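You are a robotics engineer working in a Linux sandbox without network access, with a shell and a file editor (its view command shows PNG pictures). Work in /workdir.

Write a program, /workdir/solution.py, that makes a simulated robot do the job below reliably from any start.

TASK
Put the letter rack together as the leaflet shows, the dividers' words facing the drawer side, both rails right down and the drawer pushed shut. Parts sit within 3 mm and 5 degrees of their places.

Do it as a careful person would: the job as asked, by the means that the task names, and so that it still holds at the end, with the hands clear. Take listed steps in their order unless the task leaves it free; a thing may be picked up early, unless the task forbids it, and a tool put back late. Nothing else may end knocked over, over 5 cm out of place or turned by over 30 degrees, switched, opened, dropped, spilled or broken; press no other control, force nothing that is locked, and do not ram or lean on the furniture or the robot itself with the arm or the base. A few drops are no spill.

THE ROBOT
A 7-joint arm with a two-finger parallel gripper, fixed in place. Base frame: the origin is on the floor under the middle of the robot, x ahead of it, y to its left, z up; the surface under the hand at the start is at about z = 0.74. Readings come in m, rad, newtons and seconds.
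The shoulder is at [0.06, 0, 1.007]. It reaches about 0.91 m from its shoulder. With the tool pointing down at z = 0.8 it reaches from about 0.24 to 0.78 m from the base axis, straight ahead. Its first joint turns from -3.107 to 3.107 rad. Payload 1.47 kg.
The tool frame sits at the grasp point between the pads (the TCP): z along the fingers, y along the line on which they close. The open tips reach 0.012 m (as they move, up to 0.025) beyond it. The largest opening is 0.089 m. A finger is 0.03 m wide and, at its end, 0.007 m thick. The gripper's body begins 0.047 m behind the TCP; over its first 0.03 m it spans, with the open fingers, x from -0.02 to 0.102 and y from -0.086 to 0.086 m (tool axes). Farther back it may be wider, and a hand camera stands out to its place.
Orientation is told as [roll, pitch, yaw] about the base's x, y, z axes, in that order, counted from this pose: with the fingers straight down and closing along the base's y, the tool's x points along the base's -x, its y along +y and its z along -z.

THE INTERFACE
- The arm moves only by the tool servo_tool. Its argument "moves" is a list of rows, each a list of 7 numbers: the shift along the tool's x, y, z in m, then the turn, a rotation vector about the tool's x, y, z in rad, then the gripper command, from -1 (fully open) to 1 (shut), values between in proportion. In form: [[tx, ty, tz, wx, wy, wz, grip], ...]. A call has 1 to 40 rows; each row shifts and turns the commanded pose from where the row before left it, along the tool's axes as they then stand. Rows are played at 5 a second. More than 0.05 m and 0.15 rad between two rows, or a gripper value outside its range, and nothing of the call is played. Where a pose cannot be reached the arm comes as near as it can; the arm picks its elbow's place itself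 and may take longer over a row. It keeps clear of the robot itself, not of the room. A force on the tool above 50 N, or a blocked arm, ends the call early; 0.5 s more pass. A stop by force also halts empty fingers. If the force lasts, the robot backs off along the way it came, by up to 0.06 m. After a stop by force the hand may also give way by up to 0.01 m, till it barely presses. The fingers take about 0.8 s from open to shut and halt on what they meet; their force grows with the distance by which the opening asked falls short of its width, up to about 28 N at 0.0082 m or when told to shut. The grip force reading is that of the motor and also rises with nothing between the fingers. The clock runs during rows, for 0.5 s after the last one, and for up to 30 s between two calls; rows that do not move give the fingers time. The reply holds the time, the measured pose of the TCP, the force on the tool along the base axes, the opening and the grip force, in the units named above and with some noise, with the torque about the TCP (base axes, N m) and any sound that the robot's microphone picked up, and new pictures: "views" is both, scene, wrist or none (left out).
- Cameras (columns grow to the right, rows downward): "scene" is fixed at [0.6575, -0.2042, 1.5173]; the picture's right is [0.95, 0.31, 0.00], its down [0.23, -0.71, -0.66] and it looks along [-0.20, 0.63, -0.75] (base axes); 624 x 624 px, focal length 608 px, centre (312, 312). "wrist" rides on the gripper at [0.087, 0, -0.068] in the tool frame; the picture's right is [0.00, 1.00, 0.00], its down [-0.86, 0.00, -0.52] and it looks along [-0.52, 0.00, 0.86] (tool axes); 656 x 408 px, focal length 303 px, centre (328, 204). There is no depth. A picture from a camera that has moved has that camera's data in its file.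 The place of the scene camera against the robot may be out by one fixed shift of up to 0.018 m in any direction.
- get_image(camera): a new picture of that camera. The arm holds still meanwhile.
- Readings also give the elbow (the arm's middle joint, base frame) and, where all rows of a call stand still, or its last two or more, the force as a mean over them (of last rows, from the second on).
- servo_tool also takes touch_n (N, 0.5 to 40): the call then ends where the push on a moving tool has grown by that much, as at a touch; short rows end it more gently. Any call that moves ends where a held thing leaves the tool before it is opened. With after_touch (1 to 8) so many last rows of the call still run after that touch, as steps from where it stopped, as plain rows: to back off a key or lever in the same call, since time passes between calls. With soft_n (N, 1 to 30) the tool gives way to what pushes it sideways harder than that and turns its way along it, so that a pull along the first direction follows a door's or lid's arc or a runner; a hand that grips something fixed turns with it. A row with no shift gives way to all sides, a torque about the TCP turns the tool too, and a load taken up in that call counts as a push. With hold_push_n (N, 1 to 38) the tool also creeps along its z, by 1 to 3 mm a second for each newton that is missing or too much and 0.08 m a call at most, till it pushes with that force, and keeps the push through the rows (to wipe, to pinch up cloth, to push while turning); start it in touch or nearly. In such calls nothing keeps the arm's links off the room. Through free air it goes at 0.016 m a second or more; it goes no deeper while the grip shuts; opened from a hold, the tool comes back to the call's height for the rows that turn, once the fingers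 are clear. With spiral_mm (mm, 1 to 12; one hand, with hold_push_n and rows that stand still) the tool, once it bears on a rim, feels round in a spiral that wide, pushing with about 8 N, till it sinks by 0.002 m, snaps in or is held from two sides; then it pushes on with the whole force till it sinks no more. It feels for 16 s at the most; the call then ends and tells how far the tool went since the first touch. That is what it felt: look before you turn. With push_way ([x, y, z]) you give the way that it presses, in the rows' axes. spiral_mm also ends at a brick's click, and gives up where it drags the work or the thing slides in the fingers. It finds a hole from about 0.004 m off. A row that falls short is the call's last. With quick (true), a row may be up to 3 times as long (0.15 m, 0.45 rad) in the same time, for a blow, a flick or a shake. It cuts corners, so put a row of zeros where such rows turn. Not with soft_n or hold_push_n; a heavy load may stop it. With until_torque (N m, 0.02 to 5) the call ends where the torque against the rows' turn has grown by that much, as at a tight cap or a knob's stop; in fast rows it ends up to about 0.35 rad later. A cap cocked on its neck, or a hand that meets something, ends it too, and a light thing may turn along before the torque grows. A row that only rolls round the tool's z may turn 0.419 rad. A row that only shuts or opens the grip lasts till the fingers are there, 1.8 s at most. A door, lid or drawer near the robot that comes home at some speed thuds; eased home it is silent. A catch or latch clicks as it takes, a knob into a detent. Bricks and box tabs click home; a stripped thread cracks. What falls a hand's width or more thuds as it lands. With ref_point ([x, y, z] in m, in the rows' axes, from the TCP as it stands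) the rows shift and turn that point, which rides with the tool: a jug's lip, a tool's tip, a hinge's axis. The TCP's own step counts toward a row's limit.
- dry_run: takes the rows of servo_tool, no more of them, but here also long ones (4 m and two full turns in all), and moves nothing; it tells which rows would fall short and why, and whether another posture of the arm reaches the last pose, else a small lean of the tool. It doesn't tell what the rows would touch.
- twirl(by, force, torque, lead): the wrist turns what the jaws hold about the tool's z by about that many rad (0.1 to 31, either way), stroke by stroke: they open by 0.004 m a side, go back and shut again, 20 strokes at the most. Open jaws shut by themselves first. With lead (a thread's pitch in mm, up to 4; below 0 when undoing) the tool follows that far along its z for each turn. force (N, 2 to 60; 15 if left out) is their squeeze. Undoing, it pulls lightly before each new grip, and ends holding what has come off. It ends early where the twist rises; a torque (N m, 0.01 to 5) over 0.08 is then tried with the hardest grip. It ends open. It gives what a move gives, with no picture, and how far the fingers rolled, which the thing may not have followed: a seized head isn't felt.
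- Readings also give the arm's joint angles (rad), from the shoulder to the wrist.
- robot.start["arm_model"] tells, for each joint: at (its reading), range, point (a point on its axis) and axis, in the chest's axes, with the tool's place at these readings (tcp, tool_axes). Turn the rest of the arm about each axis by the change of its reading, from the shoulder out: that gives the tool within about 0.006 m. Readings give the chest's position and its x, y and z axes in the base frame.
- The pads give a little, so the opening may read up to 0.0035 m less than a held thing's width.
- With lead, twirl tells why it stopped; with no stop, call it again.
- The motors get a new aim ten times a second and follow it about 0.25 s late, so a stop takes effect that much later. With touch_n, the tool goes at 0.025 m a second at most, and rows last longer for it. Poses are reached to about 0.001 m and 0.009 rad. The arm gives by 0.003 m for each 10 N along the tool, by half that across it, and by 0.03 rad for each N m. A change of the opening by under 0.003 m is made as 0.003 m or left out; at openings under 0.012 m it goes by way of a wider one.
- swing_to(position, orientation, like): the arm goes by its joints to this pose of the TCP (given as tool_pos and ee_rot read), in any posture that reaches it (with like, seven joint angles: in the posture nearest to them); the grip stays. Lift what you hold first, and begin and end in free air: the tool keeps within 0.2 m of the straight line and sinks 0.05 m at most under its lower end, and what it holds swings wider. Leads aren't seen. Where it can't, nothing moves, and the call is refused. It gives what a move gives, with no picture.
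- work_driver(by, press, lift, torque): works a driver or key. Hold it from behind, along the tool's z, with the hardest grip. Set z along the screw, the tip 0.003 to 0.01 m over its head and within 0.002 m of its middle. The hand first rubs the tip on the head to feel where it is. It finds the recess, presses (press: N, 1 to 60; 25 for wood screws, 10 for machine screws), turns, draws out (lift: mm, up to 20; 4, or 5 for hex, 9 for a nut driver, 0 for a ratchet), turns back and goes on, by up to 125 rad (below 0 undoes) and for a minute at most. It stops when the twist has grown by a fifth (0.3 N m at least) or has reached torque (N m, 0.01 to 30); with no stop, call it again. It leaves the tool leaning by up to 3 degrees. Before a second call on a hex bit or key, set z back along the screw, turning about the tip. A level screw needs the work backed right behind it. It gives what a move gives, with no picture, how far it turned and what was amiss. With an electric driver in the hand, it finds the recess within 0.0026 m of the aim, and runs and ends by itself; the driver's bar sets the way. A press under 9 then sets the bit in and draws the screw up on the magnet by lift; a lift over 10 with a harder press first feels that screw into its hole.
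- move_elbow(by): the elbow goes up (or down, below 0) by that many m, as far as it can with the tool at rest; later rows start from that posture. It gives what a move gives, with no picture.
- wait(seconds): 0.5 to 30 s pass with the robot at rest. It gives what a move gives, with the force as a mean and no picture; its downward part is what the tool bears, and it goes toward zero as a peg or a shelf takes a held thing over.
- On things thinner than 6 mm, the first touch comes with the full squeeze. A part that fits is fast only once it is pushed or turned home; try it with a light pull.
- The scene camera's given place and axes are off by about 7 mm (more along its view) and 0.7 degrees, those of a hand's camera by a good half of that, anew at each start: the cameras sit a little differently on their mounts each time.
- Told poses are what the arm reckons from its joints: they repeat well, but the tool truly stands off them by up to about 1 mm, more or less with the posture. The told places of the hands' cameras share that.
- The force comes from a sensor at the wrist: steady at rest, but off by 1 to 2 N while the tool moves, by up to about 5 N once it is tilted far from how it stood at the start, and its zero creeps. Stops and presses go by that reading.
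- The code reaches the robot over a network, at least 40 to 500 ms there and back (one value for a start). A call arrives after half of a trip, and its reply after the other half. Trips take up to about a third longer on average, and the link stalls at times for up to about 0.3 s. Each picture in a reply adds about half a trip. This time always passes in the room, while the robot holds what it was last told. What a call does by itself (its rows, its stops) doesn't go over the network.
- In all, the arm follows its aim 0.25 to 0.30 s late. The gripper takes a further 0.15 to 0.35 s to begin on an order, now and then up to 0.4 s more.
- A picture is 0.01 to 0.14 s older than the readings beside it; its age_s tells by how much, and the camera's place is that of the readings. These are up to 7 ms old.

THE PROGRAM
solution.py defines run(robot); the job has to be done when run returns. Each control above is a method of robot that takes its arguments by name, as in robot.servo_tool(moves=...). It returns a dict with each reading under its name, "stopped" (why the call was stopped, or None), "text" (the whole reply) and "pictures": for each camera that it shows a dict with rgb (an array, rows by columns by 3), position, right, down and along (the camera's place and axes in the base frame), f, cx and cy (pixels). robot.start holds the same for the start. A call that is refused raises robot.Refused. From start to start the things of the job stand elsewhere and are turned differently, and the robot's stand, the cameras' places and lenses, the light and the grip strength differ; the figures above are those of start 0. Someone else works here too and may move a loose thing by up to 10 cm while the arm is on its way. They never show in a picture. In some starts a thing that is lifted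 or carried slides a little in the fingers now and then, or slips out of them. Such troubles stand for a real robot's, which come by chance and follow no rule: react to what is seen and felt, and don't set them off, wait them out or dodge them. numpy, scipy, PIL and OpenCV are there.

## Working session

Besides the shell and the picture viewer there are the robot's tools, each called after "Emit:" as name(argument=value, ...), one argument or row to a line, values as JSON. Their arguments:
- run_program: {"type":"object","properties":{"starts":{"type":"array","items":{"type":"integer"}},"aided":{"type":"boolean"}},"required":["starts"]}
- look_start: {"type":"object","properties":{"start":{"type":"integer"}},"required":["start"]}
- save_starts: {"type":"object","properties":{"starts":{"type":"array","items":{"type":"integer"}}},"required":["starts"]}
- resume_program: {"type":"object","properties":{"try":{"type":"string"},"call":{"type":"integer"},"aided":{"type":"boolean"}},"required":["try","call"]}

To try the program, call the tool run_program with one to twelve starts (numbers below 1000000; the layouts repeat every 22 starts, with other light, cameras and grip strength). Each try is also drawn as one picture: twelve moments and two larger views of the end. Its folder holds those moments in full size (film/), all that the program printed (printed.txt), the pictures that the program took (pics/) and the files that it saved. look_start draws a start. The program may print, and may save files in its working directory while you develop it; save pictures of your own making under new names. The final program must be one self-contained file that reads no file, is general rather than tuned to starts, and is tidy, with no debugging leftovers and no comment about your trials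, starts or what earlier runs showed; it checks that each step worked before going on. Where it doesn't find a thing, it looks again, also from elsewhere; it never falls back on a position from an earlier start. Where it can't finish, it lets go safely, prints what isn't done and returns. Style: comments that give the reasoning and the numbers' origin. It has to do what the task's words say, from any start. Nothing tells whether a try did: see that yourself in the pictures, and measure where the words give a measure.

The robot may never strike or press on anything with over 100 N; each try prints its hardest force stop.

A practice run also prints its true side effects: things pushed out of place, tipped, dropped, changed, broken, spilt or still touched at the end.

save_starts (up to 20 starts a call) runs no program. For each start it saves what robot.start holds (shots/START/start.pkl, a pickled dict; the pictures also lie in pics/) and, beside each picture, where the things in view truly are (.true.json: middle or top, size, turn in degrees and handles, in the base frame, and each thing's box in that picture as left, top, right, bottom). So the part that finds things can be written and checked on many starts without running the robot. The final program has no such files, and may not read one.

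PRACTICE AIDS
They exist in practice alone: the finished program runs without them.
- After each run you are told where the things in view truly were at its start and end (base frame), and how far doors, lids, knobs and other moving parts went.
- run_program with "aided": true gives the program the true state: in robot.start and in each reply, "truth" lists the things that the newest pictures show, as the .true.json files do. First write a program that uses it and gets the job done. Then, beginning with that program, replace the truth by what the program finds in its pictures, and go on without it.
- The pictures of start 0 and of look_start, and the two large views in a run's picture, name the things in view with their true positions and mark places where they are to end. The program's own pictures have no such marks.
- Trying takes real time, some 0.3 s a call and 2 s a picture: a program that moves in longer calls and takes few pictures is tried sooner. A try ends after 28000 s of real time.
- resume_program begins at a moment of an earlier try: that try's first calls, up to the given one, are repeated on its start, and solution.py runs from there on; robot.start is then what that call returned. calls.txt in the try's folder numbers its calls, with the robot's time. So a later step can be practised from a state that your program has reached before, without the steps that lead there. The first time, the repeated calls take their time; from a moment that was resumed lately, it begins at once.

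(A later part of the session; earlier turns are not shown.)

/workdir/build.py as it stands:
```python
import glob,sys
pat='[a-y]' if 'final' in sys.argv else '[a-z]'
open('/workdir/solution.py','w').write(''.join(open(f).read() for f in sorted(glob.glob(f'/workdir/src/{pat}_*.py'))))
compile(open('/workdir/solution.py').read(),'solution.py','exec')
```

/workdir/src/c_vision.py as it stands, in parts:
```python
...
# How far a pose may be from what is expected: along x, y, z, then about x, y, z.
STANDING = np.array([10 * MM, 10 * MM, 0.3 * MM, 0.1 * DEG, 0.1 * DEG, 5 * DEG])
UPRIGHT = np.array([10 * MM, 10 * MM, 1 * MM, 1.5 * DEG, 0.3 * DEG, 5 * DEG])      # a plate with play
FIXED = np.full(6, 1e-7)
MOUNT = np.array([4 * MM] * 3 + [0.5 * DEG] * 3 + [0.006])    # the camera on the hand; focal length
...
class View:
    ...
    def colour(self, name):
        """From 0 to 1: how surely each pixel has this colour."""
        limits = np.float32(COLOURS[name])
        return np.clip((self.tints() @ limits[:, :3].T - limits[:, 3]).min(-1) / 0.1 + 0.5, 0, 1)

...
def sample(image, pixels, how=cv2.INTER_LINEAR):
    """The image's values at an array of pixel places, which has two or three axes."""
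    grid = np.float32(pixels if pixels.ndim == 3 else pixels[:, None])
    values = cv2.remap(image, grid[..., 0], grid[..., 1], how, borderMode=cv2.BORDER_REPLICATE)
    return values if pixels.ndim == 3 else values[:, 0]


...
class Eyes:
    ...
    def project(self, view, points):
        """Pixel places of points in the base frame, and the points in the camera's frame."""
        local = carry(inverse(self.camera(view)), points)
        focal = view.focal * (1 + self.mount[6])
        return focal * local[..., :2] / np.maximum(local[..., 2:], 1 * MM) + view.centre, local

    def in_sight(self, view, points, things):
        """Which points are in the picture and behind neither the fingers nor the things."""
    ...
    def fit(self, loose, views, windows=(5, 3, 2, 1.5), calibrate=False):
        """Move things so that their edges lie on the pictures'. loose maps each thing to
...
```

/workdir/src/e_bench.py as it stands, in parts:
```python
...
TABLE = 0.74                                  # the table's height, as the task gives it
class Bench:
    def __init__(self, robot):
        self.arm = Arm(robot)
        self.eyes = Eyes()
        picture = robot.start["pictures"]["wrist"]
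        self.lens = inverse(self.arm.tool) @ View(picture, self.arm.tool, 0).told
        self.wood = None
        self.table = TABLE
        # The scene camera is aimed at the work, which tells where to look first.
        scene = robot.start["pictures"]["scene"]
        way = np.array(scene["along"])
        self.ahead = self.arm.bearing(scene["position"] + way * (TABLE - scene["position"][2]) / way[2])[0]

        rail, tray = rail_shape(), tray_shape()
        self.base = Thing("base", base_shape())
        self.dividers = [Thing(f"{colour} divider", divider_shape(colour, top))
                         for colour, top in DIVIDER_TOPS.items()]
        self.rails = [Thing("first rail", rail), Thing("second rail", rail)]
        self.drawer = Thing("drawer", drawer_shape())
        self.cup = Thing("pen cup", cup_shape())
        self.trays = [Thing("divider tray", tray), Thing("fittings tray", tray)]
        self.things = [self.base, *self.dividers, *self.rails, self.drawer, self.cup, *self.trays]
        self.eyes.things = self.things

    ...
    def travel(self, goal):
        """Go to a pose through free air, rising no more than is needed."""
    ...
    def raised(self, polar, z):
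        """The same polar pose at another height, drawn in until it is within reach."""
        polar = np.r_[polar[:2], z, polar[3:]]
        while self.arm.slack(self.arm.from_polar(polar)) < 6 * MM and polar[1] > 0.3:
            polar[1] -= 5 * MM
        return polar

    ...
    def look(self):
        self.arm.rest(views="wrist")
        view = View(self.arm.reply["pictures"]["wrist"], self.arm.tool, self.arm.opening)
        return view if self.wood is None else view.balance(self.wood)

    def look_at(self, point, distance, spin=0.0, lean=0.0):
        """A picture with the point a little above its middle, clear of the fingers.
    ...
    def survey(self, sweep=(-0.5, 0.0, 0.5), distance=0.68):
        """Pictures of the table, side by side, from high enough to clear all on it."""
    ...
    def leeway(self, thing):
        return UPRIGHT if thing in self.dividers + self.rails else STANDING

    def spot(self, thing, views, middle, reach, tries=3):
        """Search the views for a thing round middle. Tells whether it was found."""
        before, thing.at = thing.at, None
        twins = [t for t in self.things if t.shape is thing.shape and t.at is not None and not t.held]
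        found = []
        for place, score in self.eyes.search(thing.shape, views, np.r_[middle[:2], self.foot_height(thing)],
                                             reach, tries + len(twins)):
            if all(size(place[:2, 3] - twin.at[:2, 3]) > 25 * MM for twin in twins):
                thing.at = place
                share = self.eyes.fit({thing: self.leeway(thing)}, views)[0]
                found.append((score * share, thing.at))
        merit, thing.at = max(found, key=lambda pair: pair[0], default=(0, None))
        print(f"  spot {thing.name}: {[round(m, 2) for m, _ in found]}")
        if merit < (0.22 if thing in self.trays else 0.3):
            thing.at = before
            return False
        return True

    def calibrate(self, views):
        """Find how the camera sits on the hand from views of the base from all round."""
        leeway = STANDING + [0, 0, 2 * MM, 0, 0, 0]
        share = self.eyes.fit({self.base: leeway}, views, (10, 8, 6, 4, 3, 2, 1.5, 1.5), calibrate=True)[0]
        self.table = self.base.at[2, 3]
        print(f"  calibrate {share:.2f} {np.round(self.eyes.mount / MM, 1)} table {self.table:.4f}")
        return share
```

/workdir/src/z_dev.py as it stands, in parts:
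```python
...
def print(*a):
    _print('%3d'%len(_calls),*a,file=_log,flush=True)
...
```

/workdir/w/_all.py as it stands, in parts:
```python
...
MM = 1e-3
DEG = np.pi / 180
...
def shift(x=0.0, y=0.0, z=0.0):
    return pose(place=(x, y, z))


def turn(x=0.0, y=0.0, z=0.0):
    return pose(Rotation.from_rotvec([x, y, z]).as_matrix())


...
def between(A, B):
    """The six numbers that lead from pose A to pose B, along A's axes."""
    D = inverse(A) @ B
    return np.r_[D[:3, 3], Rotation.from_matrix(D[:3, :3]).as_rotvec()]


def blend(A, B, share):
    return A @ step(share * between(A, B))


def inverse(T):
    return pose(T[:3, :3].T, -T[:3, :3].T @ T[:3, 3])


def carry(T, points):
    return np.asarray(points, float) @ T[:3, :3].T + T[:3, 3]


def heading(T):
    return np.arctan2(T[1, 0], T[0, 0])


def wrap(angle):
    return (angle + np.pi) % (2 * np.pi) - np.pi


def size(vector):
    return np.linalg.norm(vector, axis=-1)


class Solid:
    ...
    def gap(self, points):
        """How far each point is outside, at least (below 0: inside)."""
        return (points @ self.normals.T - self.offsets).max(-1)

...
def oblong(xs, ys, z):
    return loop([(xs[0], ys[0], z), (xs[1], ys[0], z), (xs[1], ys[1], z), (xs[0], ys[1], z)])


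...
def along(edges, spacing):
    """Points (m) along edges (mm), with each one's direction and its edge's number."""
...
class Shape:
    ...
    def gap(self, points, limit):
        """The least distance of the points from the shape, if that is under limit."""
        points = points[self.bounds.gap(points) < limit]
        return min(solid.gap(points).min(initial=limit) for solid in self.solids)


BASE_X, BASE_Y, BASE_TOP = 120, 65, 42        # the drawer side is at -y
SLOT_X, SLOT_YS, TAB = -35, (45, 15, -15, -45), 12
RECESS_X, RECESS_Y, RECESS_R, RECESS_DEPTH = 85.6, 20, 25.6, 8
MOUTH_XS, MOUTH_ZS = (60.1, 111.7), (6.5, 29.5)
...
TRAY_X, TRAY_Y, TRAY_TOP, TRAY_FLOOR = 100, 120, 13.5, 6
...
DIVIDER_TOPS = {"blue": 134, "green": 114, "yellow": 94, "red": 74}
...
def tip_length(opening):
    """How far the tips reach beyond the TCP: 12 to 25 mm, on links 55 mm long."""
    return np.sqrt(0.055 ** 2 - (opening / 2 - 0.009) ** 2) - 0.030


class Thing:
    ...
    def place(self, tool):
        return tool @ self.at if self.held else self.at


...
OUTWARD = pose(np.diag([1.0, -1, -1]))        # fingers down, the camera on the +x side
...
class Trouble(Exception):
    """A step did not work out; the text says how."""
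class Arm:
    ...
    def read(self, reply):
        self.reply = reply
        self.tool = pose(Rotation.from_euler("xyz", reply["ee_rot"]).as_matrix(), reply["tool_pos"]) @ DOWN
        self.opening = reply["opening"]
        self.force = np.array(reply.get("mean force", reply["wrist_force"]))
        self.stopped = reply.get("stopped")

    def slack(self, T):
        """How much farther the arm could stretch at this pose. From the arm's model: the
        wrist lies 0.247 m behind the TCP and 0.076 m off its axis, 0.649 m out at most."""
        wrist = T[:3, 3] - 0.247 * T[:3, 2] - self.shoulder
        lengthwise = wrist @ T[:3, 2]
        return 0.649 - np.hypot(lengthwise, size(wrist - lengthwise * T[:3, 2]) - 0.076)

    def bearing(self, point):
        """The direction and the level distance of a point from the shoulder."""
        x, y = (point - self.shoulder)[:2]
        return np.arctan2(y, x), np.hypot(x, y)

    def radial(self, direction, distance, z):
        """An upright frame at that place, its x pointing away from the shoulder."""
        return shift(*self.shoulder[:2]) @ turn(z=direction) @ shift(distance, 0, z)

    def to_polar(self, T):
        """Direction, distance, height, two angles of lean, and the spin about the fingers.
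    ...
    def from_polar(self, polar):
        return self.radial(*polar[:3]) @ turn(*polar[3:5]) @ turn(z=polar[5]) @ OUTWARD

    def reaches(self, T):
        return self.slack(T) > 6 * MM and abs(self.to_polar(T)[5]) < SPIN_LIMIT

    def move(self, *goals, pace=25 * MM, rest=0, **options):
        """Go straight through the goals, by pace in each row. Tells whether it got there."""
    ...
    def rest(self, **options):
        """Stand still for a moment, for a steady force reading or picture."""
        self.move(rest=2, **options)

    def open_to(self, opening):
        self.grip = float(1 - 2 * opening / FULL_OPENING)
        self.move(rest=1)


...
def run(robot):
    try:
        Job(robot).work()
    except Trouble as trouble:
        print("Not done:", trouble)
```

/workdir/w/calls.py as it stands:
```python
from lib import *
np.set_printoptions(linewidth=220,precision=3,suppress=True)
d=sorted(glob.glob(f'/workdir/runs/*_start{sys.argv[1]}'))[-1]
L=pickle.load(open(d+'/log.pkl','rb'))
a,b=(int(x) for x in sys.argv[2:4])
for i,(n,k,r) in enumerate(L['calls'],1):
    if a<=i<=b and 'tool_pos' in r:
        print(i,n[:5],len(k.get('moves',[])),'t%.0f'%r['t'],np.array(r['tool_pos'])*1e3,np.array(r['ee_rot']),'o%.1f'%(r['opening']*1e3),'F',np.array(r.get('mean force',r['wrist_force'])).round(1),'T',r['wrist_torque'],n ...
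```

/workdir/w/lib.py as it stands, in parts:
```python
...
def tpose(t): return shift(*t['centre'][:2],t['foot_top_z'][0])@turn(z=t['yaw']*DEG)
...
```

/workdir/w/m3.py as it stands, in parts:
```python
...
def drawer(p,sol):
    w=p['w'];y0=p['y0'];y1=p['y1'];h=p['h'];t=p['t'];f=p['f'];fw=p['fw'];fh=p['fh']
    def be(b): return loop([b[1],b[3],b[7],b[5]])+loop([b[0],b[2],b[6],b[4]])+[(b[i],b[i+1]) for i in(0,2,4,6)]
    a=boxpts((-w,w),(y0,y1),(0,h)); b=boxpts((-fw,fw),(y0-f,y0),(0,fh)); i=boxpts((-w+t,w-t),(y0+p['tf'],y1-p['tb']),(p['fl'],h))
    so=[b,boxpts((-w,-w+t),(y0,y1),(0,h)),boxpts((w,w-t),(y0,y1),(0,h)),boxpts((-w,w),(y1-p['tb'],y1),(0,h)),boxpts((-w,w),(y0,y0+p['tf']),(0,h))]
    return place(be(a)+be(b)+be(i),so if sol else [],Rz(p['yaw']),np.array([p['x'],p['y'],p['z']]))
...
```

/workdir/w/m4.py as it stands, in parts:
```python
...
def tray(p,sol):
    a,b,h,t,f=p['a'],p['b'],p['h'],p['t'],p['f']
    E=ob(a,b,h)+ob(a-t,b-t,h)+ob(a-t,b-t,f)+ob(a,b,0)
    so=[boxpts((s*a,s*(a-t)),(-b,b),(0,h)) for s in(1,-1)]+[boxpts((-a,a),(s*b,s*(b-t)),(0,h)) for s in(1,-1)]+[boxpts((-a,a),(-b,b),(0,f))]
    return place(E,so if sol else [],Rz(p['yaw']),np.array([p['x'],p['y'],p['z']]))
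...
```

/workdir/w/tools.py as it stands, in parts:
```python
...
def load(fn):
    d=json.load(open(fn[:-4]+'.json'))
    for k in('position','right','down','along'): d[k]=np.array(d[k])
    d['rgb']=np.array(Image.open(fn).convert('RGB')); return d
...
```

View /workdir/runs/009_start29/film.png

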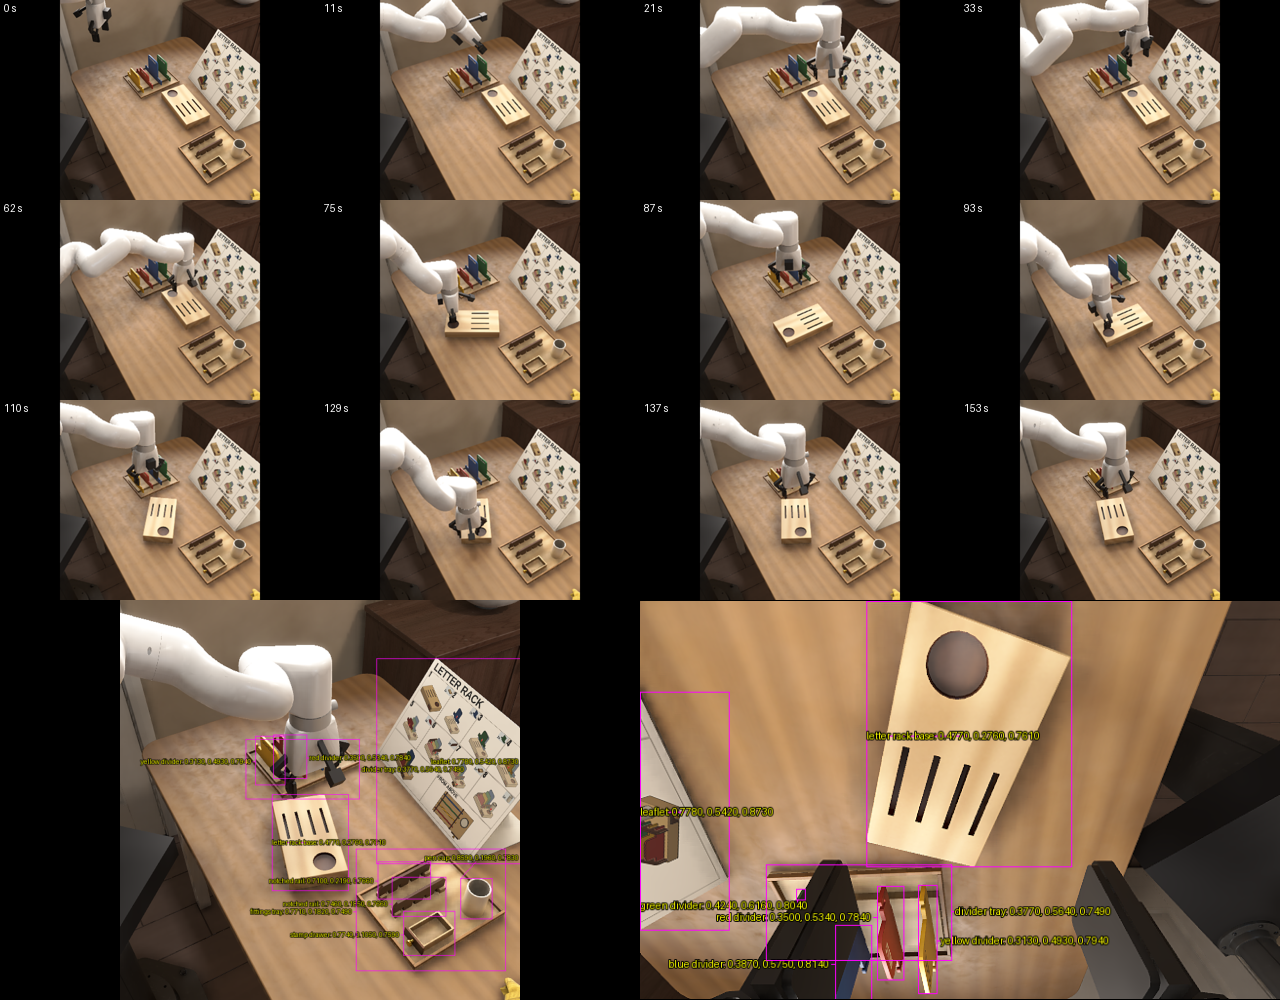

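```bash
cd /workdir
cd src && python - <<'E'
s=open('e_bench.py').read()
s=s.replace('''    def spot(self, thing, views, middle, reach, tries=3):''','''    def spot(self, thing, views, middle, reach, tries=3, leeway=None):''')
s=s.replace('''self.eyes.fit({thing: self.leeway(thing)}, views)[0]
                found''','''self.eyes.fit({thing: self.leeway(thing) if leeway is None else leeway}, views)[0]
                found''')
s=s.replace("[round(m, 2) for m, _ in found]","np.round([m for m, _ in found], 2)")
s=s.replace("merit < (0.22 if thing in self.trays else 0.3)","merit < (0.35 if thing is self.base else 0.22)")
s=s.replace('''        leeway = STANDING + [0, 0, 2 * MM, 0, 0, 0]
''','''        leeway = STANDING + [0, 0, 2 * MM, 0, 0, 0]
        self.base.at = shift(*self.base.at[:2, 3], TABLE) @ turn(z=heading(self.base.at))
''')
s+='''
    def on_table(self, points, views):
        """Which points on the table's level show as bare table, or lie under the base."""
        bare = self.base.shape.bounds.gap(carry(inverse(self.base.at), points + [0, 0, 20 * MM])) < 15 * MM
        for view in views:
            wood = sample(view.colour("wood"), self.eyes.project(view, points)[0]) > 0.5
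            bare |= wood & self.eyes.in_sight(view, points, [self.base])
        return bare
'''
open('e_bench.py','w').write(s)
s=open('c_vision.py').read()
s=s.replace("STANDING = np.array([10 * MM, 10 * MM, 0.3 * MM, 0.1 * DEG, 0.1 * DEG, 5 * DEG])","ROUGH = np.array([10 * MM] * 3 + [1 * DEG, 1 * DEG, 5 * DEG])                  # before calibrating\nSTANDING = np.array([10 * MM, 10 * MM, 0.5 * MM, 0.15 * DEG, 0.15 * DEG, 5 * DEG])")
s=s.replace("FIXED = np.full","HELD = np.array([3 * MM, 0.5 * MM, 3 * MM, 0.5 * DEG, 3 * DEG, 0.5 * DEG])      # flat between the pads\nFIXED = np.full")
open('c_vision.py','w').write(s)
E
cat > f_job.py <<'E'


# ----------------------------------------------------------------------------
# Step 1: the base must stand within easy reach, with room for the drawer.
# ----------------------------------------------------------------------------

UPRIGHT_REACH = 0.705                         # how far out a divider can be lifted upright
RECESS = np.array([RECESS_X, RECESS_Y, 0]) * MM
MOUTH_X = sum(MOUTH_XS) / 2
BASE_OUTLINE = along(oblong((-BASE_X, BASE_X), (-BASE_Y, BASE_Y), 0), 10)[0]
# The floor space of the whole drawer in front of its opening, with a finger on each side.
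DRAWER_WAY = along(oblong((MOUTH_X - 48, MOUTH_X + 48), (-BASE_Y - 108, -BASE_Y), 0), 10)[0]


def tray_gap(points, tray_at):
    """The least level distance of the points from a tray (below 0: they overlap it)."""
    beyond = np.abs(carry(inverse(tray_at), points)[:, :2]) - np.array([TRAY_X, TRAY_Y]) * MM
    return (size(beyond.clip(0)) + beyond.max(1).clip(max=0)).min()


def trail(base_at, way):
    """The base's pose after its recess was drawn along a short way. It swings like a
    trailer; 0.12 m is the mean arm of the friction under it."""
    lever = base_at[:3, :3] @ RECESS
    angle = np.cross(lever, way)[2] / (0.12 ** 2 + lever @ lever)
    return shift(*way) @ base_at @ shift(*RECESS) @ turn(z=angle) @ shift(*-RECESS)


class Setup(Bench):
    def find_all(self):
        views = self.survey()
        middle = self.arm.radial(self.ahead, 0.6, 0)[:3, 3]
        if not any(self.spot(self.base, [view], middle, 0.35, 2, ROUGH) for view in (views[1], views[0], views[2])):
            raise Trouble("the base is not to be seen")
        top = carry(self.base.at, [0, 0, BASE_TOP * MM])
        side = np.sign(self.arm.bearing(self.arm.tool[:3, 3])[0] - self.ahead)
        rounds = [self.look_at(top, 0.34, spin) for spin in (-1.9 * side, 0, 1.9 * side)]
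        self.calibrate(views + rounds)
        self.overview = views + rounds
        for thing in self.things[1:]:
            if not self.spot(thing, views, middle, 0.5):
                raise Trouble(f"the {thing.name} is not to be seen")
        if size(self.trays[0].at[:2, 3] - self.dividers[0].at[:2, 3]) > 0.15:
            self.trays[0].at, self.trays[1].at = self.trays[1].at, self.trays[0].at

    def tray_pull(self):
        """The shift of the dividers' tray that brings all of them within upright reach."""
        waiting = [self.arm.bearing(d.at[:3, 3]) for d in self.dividers if d not in self.seats]
        direction, distance = max(waiting, key=lambda bearing: bearing[1], default=(0, 0))
        return carry(turn(z=direction), [min(0, UPRIGHT_REACH - distance), 0, 0])

    def want_of_room(self, base_at, trays, margin):
        """By how much (m) a place for the base falls short of what the other steps need."""
        distance = self.arm.bearing(base_at[:3, 3])[1]
        way = carry(base_at, DRAWER_WAY)
        out = size((way - self.arm.shoulder)[:, :2])
        floor = np.vstack([carry(base_at, BASE_OUTLINE), way])
        # Beyond 0.58 m the leaning hand is near the end of its reach; the leaflet begins
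        # at about 0.75 m; inside 0.22 m the arm is folded too tightly.
        wants = [distance - 0.58, out.max() - 0.72, 0.22 - out.min()]
        wants += [10 * MM - tray_gap(floor, tray) for tray in trays]
        return sum(max(0, want + margin) for want in wants)

    def best_pull(self, trays):
        """The straight pull at the recess that leaves the base best placed."""
        arm, pulls = self.arm, []
        inward = arm.bearing(self.base.at[:3, 3])[0] + np.pi
        farthest = size((carry(self.base.at, BASE_OUTLINE) - arm.shoulder)[:, :2]).max()
        for direction in inward + np.arange(-180, 180, 6) * DEG:
            way = carry(turn(z=direction), [10 * MM, 0, 0])
            at, scrape = self.base.at, 0
            for count in range(1, 26):
                at = trail(at, way)
                outline = carry(at, BASE_OUTLINE)
                # It must brush neither the trays nor the leaflet, which is close behind it.
                scrape = max(scrape, size((outline - arm.shoulder)[:, :2]).max() - max(farthest, 0.72),
                             *(8 * MM - tray_gap(outline, tray.at) for tray in self.trays))
                cost = self.want_of_room(at, trays, 25 * MM) + 3 * scrape + 0.03 * count * size(way)
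                pulls.append((cost, count * way, outline))
        for cost, way, outline in sorted(pulls, key=lambda pull: pull[0])[:150]:
            if self.on_table(outline, self.overview).mean() > 0.9:
                print(f"  pull {np.round(way / MM)} cost {cost / MM:.0f}")
                return way
        raise Trouble("the table has no room for the base")

    def bring_base(self):
        for _ in range(5):
            trays = [tray.at for tray in self.trays] + [shift(*self.tray_pull()) @ self.trays[0].at]
            want = self.want_of_room(self.base.at, trays, 0)
            print(f"  base want {want / MM:.0f} r {self.arm.bearing(self.base.at[:3, 3])[1]:.3f}")
            if want == 0:
                return
            self.pull_base(self.best_pull(trays))
        raise Trouble("the base could not be brought to a free place")

    def pull_base(self, way):
        """Draw the base along by its recess, with the shut fingers as a pin in it."""
        arm, base = self.arm, self.base
        floor = carry(base.at, RECESS + [0, 0, (BASE_TOP - RECESS_DEPTH + 2) * MM])
        direction, distance = arm.bearing(floor)
        # The tips, 30 by 13 mm, have 14 mm of play across and 8 mm along their width.
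        play = 12 * MM * way / size(way)
        arm.open_to(0)
        for lean in np.arange(0, 0.7, 0.05):
            for spin in sorted((np.pi / 2, -np.pi / 2), key=lambda a: abs(a - arm.to_polar(arm.aim)[5])):
                pin = arm.from_polar([direction, distance, floor[2], 0, -lean, spin]) @ shift(z=-tip_length(0))
                above, pulled = shift(z=25 * MM) @ pin, shift(*way + play) @ pin
                path = [above] + [blend(pin, pulled, share) for share in np.linspace(0, 1, 12)]
                if all(arm.reaches(T) and self.room(T, 0, spare=[base]) > 8 * MM for T in path):
                    self.travel(above)
                    if arm.move(pin, pace=2 * MM, touch_n=6):
                        arm.move(pulled, pace=10 * MM)
                        print("  pulled", lean, arm.stopped, arm.force)
                        for _ in range(10):
                            base.at = trail(base.at, way / 10)
                        arm.move(shift(*-play / 3) @ arm.aim)
                    arm.move(shift(z=30 * MM) @ arm.aim)
                    guess = base.at
                    view = self.look_at(carry(base.at, [0, 0, BASE_TOP * MM]), 0.3, spin)
                    if not self.spot(base, [view], base.at[:3, 3], 0.15, 2):
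                        raise Trouble("the base is lost")
                    print("  against the guess", between(guess, base.at) / [MM, MM, MM, DEG, DEG, DEG])
                    return
        raise Trouble("the base is out of reach")
E
cat > g_parts.py <<'E'


# ----------------------------------------------------------------------------
# Steps 2 to 8: taking each part, and putting it in its place.
# ----------------------------------------------------------------------------

UNITS = np.array([MM, MM, MM, DEG, DEG, DEG])


def grasp(x, y, tips, width, spin, lean=0.0):
    """The tool's pose in a part's frame, the shut tips at (x, y, tips), all in mm. spin
    turns the camera from +x; lean tilts the wrist away from the camera's side."""
    return (shift(x * MM, y * MM, tips * MM) @ turn(z=spin) @ turn(y=-lean) @ OUTWARD
            @ shift(z=-tip_length(width * MM)))


class Job(Setup):
    def choose(self, part, grasps, seats, opening, release):
        """The grasp and seat that leave the hand the most room; early ones are preferred."""
        choices = []
        for rank, hold in enumerate(grasps):
            for seat in seats:
                pick, put = part.at @ hold, self.base.at @ seat @ hold
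                if all(self.arm.reaches(T) for T in (pick, put, shift(z=20 * MM) @ pick)):
                    room = min(self.room(pick, opening, [part]), self.room(put, release, [part]), 5 * MM)
                    choices.append((room - 0.1 * MM * rank, hold, seat))
        if not choices:
            raise Trouble(f"the {part.name} is out of reach")
        merit, hold, seat = max(choices, key=lambda choice: choice[0])
        print(f"  choice of {len(choices)}: room {merit / MM:.1f} spins",
              self.arm.to_polar(part.at @ hold)[3:], self.arm.to_polar(self.base.at @ seat @ hold)[3:])
        return hold, seat

    def within_reach(self, T):
        polar = self.arm.to_polar(T)
        return self.arm.from_polar(self.raised(polar, polar[2]))

    def inspect(self, part, hold, aside):
        """Measure a part from two sides just before it is taken. Gives the first view."""
        before = part.at
        views = []
        for offset in (shift(*aside) @ shift(z=0.09), shift(z=0.06)):
            self.travel(self.within_reach(part.at @ offset @ hold))
            views.append(self.look())
            share = self.eyes.fit({part: self.leeway(part)}, views)[0]
        print(f"  inspect {part.name} {share:.2f}", between(before, part.at) / UNITS)
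        if share < 0.5:
            raise Trouble(f"the {part.name} is not where it was")
        return views[0]

    def take(self, part, hold, width):
        """Close the fingers on a part that is width (mm) across."""
        arm = self.arm
        goal = part.at @ hold
        self.travel(goal @ shift(z=-45 * MM) if arm.slack(goal @ shift(z=-45 * MM)) > 3 * MM
                    else self.within_reach(goal @ shift(z=-45 * MM)))
        if not arm.move(goal @ shift(z=-30 * MM), goal, pace=5 * MM, touch_n=6):
            arm.move(goal @ shift(z=-30 * MM))
            raise Trouble(f"the fingers met something over the {part.name}")
        arm.open_to(0)
        print(f"  took {part.name}: opening {arm.opening / MM:.1f}", arm.force)
        if not -4 < arm.opening / MM - width < 2:
            raise Trouble(f"the fingers missed the {part.name}")
        part.at, part.held = inverse(arm.tool) @ part.at, True

    def let_go(self, part, opening):
        self.arm.open_to(opening)
        part.at, part.held = part.place(self.arm.tool), False

    def move_base(self, at):
        """Note a new pose of the base, and take along what is on it."""
        self.base.at = at
        for part, seat in self.seats.items():
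            part.at = at @ seat

    def sight(self, part, leeway):
        """Measure the held part and the base in one picture, so that the errors of the
        camera and of the arm cancel between them."""
        view = self.look()
        before = part.at, self.base.at
        shares = self.eyes.fit({part: leeway, self.base: STANDING}, [view])
        self.move_base(self.base.at)
        print("  sight", np.round(shares, 2), "part", between(before[0], part.at) / UNITS,
              "base", between(before[1], self.base.at) / UNITS)
        if min(shares) < 0.45:
            raise Trouble(f"the {part.name} and the base are not as expected")
        return view

    def hand_for(self, part, seat):
        """The tool's pose that puts the held part at a pose in the base's frame."""
        return self.base.at @ seat @ inverse(part.at)

    def off(self, part, seat):
        return between(self.base.at @ seat, part.place(self.arm.tool)) / UNITS

    def ease_in(self, goal, way, slides, free_force):
        """Advance along way to the tool pose goal. Where the part bears on a rim, keep
        a light push and slide it sideways until the push goes. Gives the slide that did it."""
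        arm = self.arm
        if arm.move(goal, pace=1 * MM, touch_n=3):
            arm.rest()
        slides, slide = iter(slides), np.zeros(3)
        left = max(0.0, (goal[:3, 3] - arm.aim[:3, 3]) @ way)
        while True:
            push = (free_force - arm.force) @ way
            print(f"    left {left / MM:.1f} push {push:.1f} slide {np.round(slide / MM, 1)}", arm.force - free_force)
            if push < 2:
                if left == 0:
                    return slide
                left = max(0.0, left - 1 * MM)
            else:
                slide = next(slides, None)
                if slide is None:
                    return None
            arm.move(shift(*slide - left * way) @ goal, pace=0.5 * MM, rest=2)

    # -- dividers -------------------------------------------------------------

    def divider_grasps(self, divider, overlap=24):
        top = DIVIDER_TOPS[divider.name.split()[0]]
        return [grasp(0, 0, top - overlap, 6, spin) for spin in (np.pi, 0)]

    def face_robot(self, part):
        """Of a flat part's two like poses, take the one whose -y side is toward the robot."""
        if part.at[:2, 1] @ (part.at[:2, 3] - self.arm.shoulder[:2]) < 0:
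            part.at = part.at @ turn(z=np.pi)

    def shows_words(self, divider, view):
        """Whether the divider's -y face has print on it: it runs just under the top."""
        top = DIVIDER_TOPS[divider.name.split()[0]]
        band = np.stack(np.meshgrid(np.arange(-28, 29), -3, np.arange(top - 22, top - 8)), -1).reshape(-1, 3)
        points = carry(divider.at, band * MM)
        seen = self.eyes.in_sight(view, points, self.things)
        if seen.mean() < 0.5:
            raise Trouble(f"the face of the {divider.name} is hidden")
        grey = np.log(sample(view.rgb, self.eyes.project(view, points[seen])[0])[:, 1])
        spread = np.ptp(np.percentile(grey, [5, 95]))
        print(f"  words {spread:.2f} seen {seen.mean():.2f}")
        return spread > 0.2

    def shift_tray(self, way):
        """Slide the dividers' tray by the nearest divider in it."""
        arm = self.arm
        waiting = [d for d in self.dividers if d not in self.seats]
        handle = min(waiting, key=lambda d: arm.bearing(d.at[:3, 3])[1])
        self.face_robot(handle)
        hold = max(self.divider_grasps(handle, 36), key=lambda g: self.room(handle.at @ g, 0.024, [handle]))
        arm.open_to(0.024)
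        self.inspect(handle, hold, (0, -0.09, 0))
        self.take(handle, hold, 6)
        start = arm.aim
        arm.move(shift(*way) @ start, pace=4 * MM)
        print("  tray shifted", arm.stopped, arm.force, arm.reply["wrist_torque"], arm.opening)
        self.let_go(handle, 0.024)
        for thing in [self.trays[0]] + [d for d in waiting if d is not handle]:
            thing.at = arm.aim @ inverse(start) @ thing.at
        arm.move(shift(z=0.08) @ arm.aim)
        view = self.look_at(carry(self.trays[0].at, [0, 0, 0.05]), 0.32, arm.to_polar(arm.aim)[5] / 2, 0.3)
        for thing in [self.trays[0], *waiting]:
            before = thing.at
            self.spot(thing, [view], thing.at[:3, 3], 0.025, 1)
            print("   ", thing.name, (thing.at[:3, 3] - before[:3, 3]) / MM)

    def put_divider(self, divider):
        arm = self.arm
        if arm.bearing(divider.at[:3, 3])[1] > UPRIGHT_REACH + 2 * MM:
            way = self.tray_pull()
            self.shift_tray(way * (1 + 8 * MM / size(way)))
        slot = shift(SLOT_X * MM, SLOT_YS[self.dividers.index(divider)] * MM, (BASE_TOP - TAB) * MM)
        self.face_robot(divider)
        arm.open_to(0.024)
        hold, _ = self.choose(divider, self.divider_grasps(divider), [slot], 0.024, 0.014)
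        if not self.shows_words(divider, self.inspect(divider, hold, (0, -0.09, 0))):
            divider.at = divider.at @ turn(z=np.pi)
            hold, _ = self.choose(divider, self.divider_grasps(divider), [slot], 0.024, 0.014)
        self.take(divider, hold, 6)
        arm.move(shift(z=18 * MM) @ arm.aim, pace=4 * MM)

        # One corner of the tab goes in first, 1.5 mm short of the slot's end.
        def tilted(depth, short):
            return slot @ shift(40 * MM - short, 0, TAB * MM - depth) @ turn(y=3 * DEG) @ shift(-40 * MM)
        self.travel(self.hand_for(divider, tilted(-40 * MM, 1.5 * MM)))
        self.sight(divider, HELD)
        arm.move(self.hand_for(divider, tilted(-3 * MM, 1.5 * MM)), pace=8 * MM)
        self.sight(divider, HELD)
        print("  hover off", self.off(divider, tilted(-3 * MM, 1.5 * MM)))
        free = arm.force
        arm.move(self.hand_for(divider, tilted(-2 * MM, 1.5 * MM)), pace=2 * MM)
        print("  set off", self.off(divider, tilted(-2 * MM, 1.5 * MM)))
        across = self.base.at[:3, 1] * MM
        slide = self.ease_in(self.hand_for(divider, tilted(3 * MM, 1.5 * MM)), np.array([0, 0, -1.0]),
                             [k * across for k in (0.8, 1.6, 0, -0.8, -1.6, -2.4, 0, 2.4)], free)
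        if slide is None:
            raise Trouble(f"the {divider.name} does not find its slot")
        slide = shift(*slide / 2)
        path = [tilted(3 * MM, -1.2 * MM), slot @ shift(1.2 * MM, 0, 7 * MM), slot @ shift(0.5 * MM, 0, 0)]
        arm.move(*[slide @ self.hand_for(divider, T) for T in path], pace=1.5 * MM, touch_n=8)
        print("  in", self.off(divider, slot), arm.stopped, arm.force - free)
        self.let_go(divider, 0.014)
        self.seats[divider] = slot
        arm.move(shift(z=0.06) @ arm.aim, pace=12 * MM)
        self.check(divider, UPRIGHT + [0, 0, 2 * MM, 0, 1 * DEG, 0])

    def check(self, part, leeway):
        view = self.look()
        part.at = self.base.at @ self.seats[part]
        shares = self.eyes.fit({part: leeway, self.base: STANDING}, [view])
        miss = between(self.base.at @ self.seats[part], part.at) / UNITS
        print(f"  CHECK {part.name}", np.round(shares, 2), miss)
        return miss

    def steps(self):
        return [(self.find_all,), (self.bring_base,)] + [(self.put_divider, d) for d in self.dividers]

    def work(self):
        for action, *arguments in self.steps():
            action(*arguments)


def run(robot):
    try:
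        Job(robot).work()
    except Trouble as trouble:
        print("Not done:", trouble)
E
sed -i 's/^        self.eyes.things = self.things$/        self.eyes.things = self.things\n        self.seats = {}                       # the parts that are in, with their poses on the base\n        self.overview = []/' e_bench.py
cat >> z_dev.py <<'E'
def _work(s):
    import glob
    first=0; r=s.arm.robot.start
    if r['t']>0:
        for f in sorted(glob.glob('/workdir/runs/*/check_*.pkl'),reverse=True):
            if f.endswith('_%.1f_%d.pkl'%(r['t'],round(r['tool_pos'][0]*1e4))):
                c=pickle.load(open(f,'rb')); break
        else: raise Trouble('no checkpoint')
        first=c['k']; s.wood=c['wood']; s.table=c['table']; s.eyes.mount=c['mount']; s.arm.aim=c['aim']; s.arm.grip=c['grip']; s.lens=c['lens']; s.ahead=c['ahead']; s.arm.shoulder=c['shoulder']
        for t in s.things: t.at=c['at'][t.name]
        s.seats={t:c['seats'][t.name] for t in s.things if t.name in c['seats']}
    for k,(action,*a) in enumerate(s.steps()):
        if k<first: continue
        r=s.arm.reply
        pickle.dump(dict(k=k,wood=s.wood,table=s.table,mount=s.eyes.mount,aim=s.arm.aim,grip=s.arm.grip,lens=s.lens,ahead=s.ahead,shoulder=s.arm.shoulder,at={t.name:t.at for t in s.things},seats={t.name:v for t,v in s.seats.items()}),open('check_%.1f_%d.pkl'%(r['t'],round(r['tool_pos'][0]*1e4)),'wb'))
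        print('STEP',k,action.__name__,*[x.name for x in a],'t',r['t'])
        action(*a)
Job.work=_work
_start=Job.__init__
def _i2(s,r):
    if r.start['t']>0:
        st=pickle.load(open('/workdir/shots/0/start.pkl','rb'))
        r.start={**st,**r.start,'pictures':st['pictures']}
    _start(s,r)
Job.__init__=_i2
E
cd ../w && cat > t4.py <<'E'
from lib import *
import data,lib,builtins
lib.print=lambda *a:None
for s in range(22,44):
    st,pics,T=data.survey(s)
    class R: start=st
    j=Job(R); g=lambda n:[tpose(t) for t in T if t['name']==n]
    j.base.at=g('letter rack base')[0]
    for d in j.dividers+j.trays: d.at=g(d.name)[0]
    j.on_table=lambda p,v:size((p-j.arm.shoulder)[:,:2])>.28
    out=f'{s} ';t0=time.time()
    for k in range(4):
        trays=[t.at for t in j.trays]+[shift(*j.tray_pull())@j.trays[0].at]
        w=j.want_of_room(j.base.at,trays,0); az,r=j.arm.bearing(j.base.at[:3,3])
        out+=' [r %.2f turn %.0f want %.0f/%.0f gap %.0f]'%(r,wrap(heading(j.base.at)-az+np.pi/2)/DEG,w/MM,j.want_of_room(j.base.at,trays,.025)/MM,min(tray_gap(carry(j.base.at,BASE_OUTLINE),t.at) for t in j.trays)/MM)
        if w==0: break
        way=j.best_pull(trays); gap=1
        for _ in range(20): j.base.at=trail(j.base.at,way/20); gap=min(gap,*(tray_gap(carry(j.base.at,BASE_OUTLINE),t.at) for t in j.trays))
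        out+=' pull %.0f gap %.0f'%(size(way)/MM,gap/MM)
    print(out,'%.1fs'%(time.time()-t0))
E
python t4.py
```

```text
22  [r 0.66 turn 29 want 122/183 gap 33] pull 160 gap 31 [r 0.55 turn -4 want 0/4 gap 31] 0.4s
23  [r 0.62 turn -51 want 43/68 gap 42] pull 90 gap 43 [r 0.55 turn -64 want 0/0 gap 72] 0.4s
24  [r 0.60 turn 108 want 94/151 gap 32] pull 140 gap 32 [r 0.48 turn 129 want 0/0 gap 38] 0.4s
25  [r 0.59 turn -88 want 52/127 gap 55] pull 80 gap 40 [r 0.52 turn -82 want 0/0 gap 40] 0.4s
26  [r 0.57 turn 1 want 0/20 gap 33] 0.0s
27  [r 0.63 turn -32 want 49/86 gap 44] pull 100 gap 27 [r 0.56 turn -48 want 0/0 gap 43] 0.4s
28  [r 0.58 turn -76 want 0/66 gap 39] 0.0s
29  [r 0.67 turn -174 want 209/259 gap 46] pull 250 gap 17 [r 0.51 turn -113 want 25/92 gap 18] pull 80 gap 19 [r 0.44 turn -104 want 0/0 gap 41] 0.8s
30  [r 0.65 turn -40 want 75/100 gap 39] pull 130 gap 40 [r 0.55 turn -63 want 0/0 gap 70] 0.4s
31  [r 0.63 turn -93 want 173/248 gap 54] pull 120 gap 59 [r 0.54 turn -72 want 0/0 gap 84] 0.4s
32  [r 0.64 turn -172 want 151/201 gap 40] pull 250 gap 21 [r 0.48 turn -111 want 0/28 gap 28] 0.4s
33  [r 0.56 turn 86 want 46/77 gap 72] pull 90 gap 76 [r 0.51 turn 101 want 0/0 gap 95] 0.4s
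34  [r 0.67 turn 145 want 250/300 gap 47] pull 210 gap 10 [r 0.53 turn -167 want 0/24 gap 11] 0.4s
35  [r 0.65 turn 73 want 136/211 gap 64] pull 120 gap 52 [r 0.54 turn 83 want 0/0 gap 52] 0.4s
36  [r 0.58 turn -108 want 110/185 gap 64] pull 110 gap 46 [r 0.55 turn -78 want 0/0 gap 46] 0.4s
37  [r 0.63 turn -74 want 67/142 gap 68] pull 90 gap 68 [r 0.55 turn -72 want 0/0 gap 68] 0.4s
38  [r 0.62 turn 8 want 41/76 gap 57] pull 100 gap 49 [r 0.56 turn -14 want 0/0 gap 49] 0.4s
39  [r 0.60 turn 116 want 87/140 gap 70] pull 140 gap 65 [r 0.48 turn 139 want 0/0 gap 67] 0.4s
40  [r 0.64 turn -62 want 65/119 gap 46] pull 110 gap 38 [r 0.55 turn -68 want 0/0 gap 48] 0.4s
41  [r 0.66 turn -84 want 80/136 gap 50] pull 180 gap 40 [r 0.48 turn -88 want 0/0 gap 40] 0.4s
42  [r 0.64 turn 43 want 97/147 gap 41] pull 150 gap 37 [r 0.54 turn 14 want 0/0 gap 41] 0.4s
43  [r 0.70 turn 1 want 118/143 gap 55] pull 220 gap 43 [r 0.55 turn -49 want 0/0 gap 52] 0.4s
```

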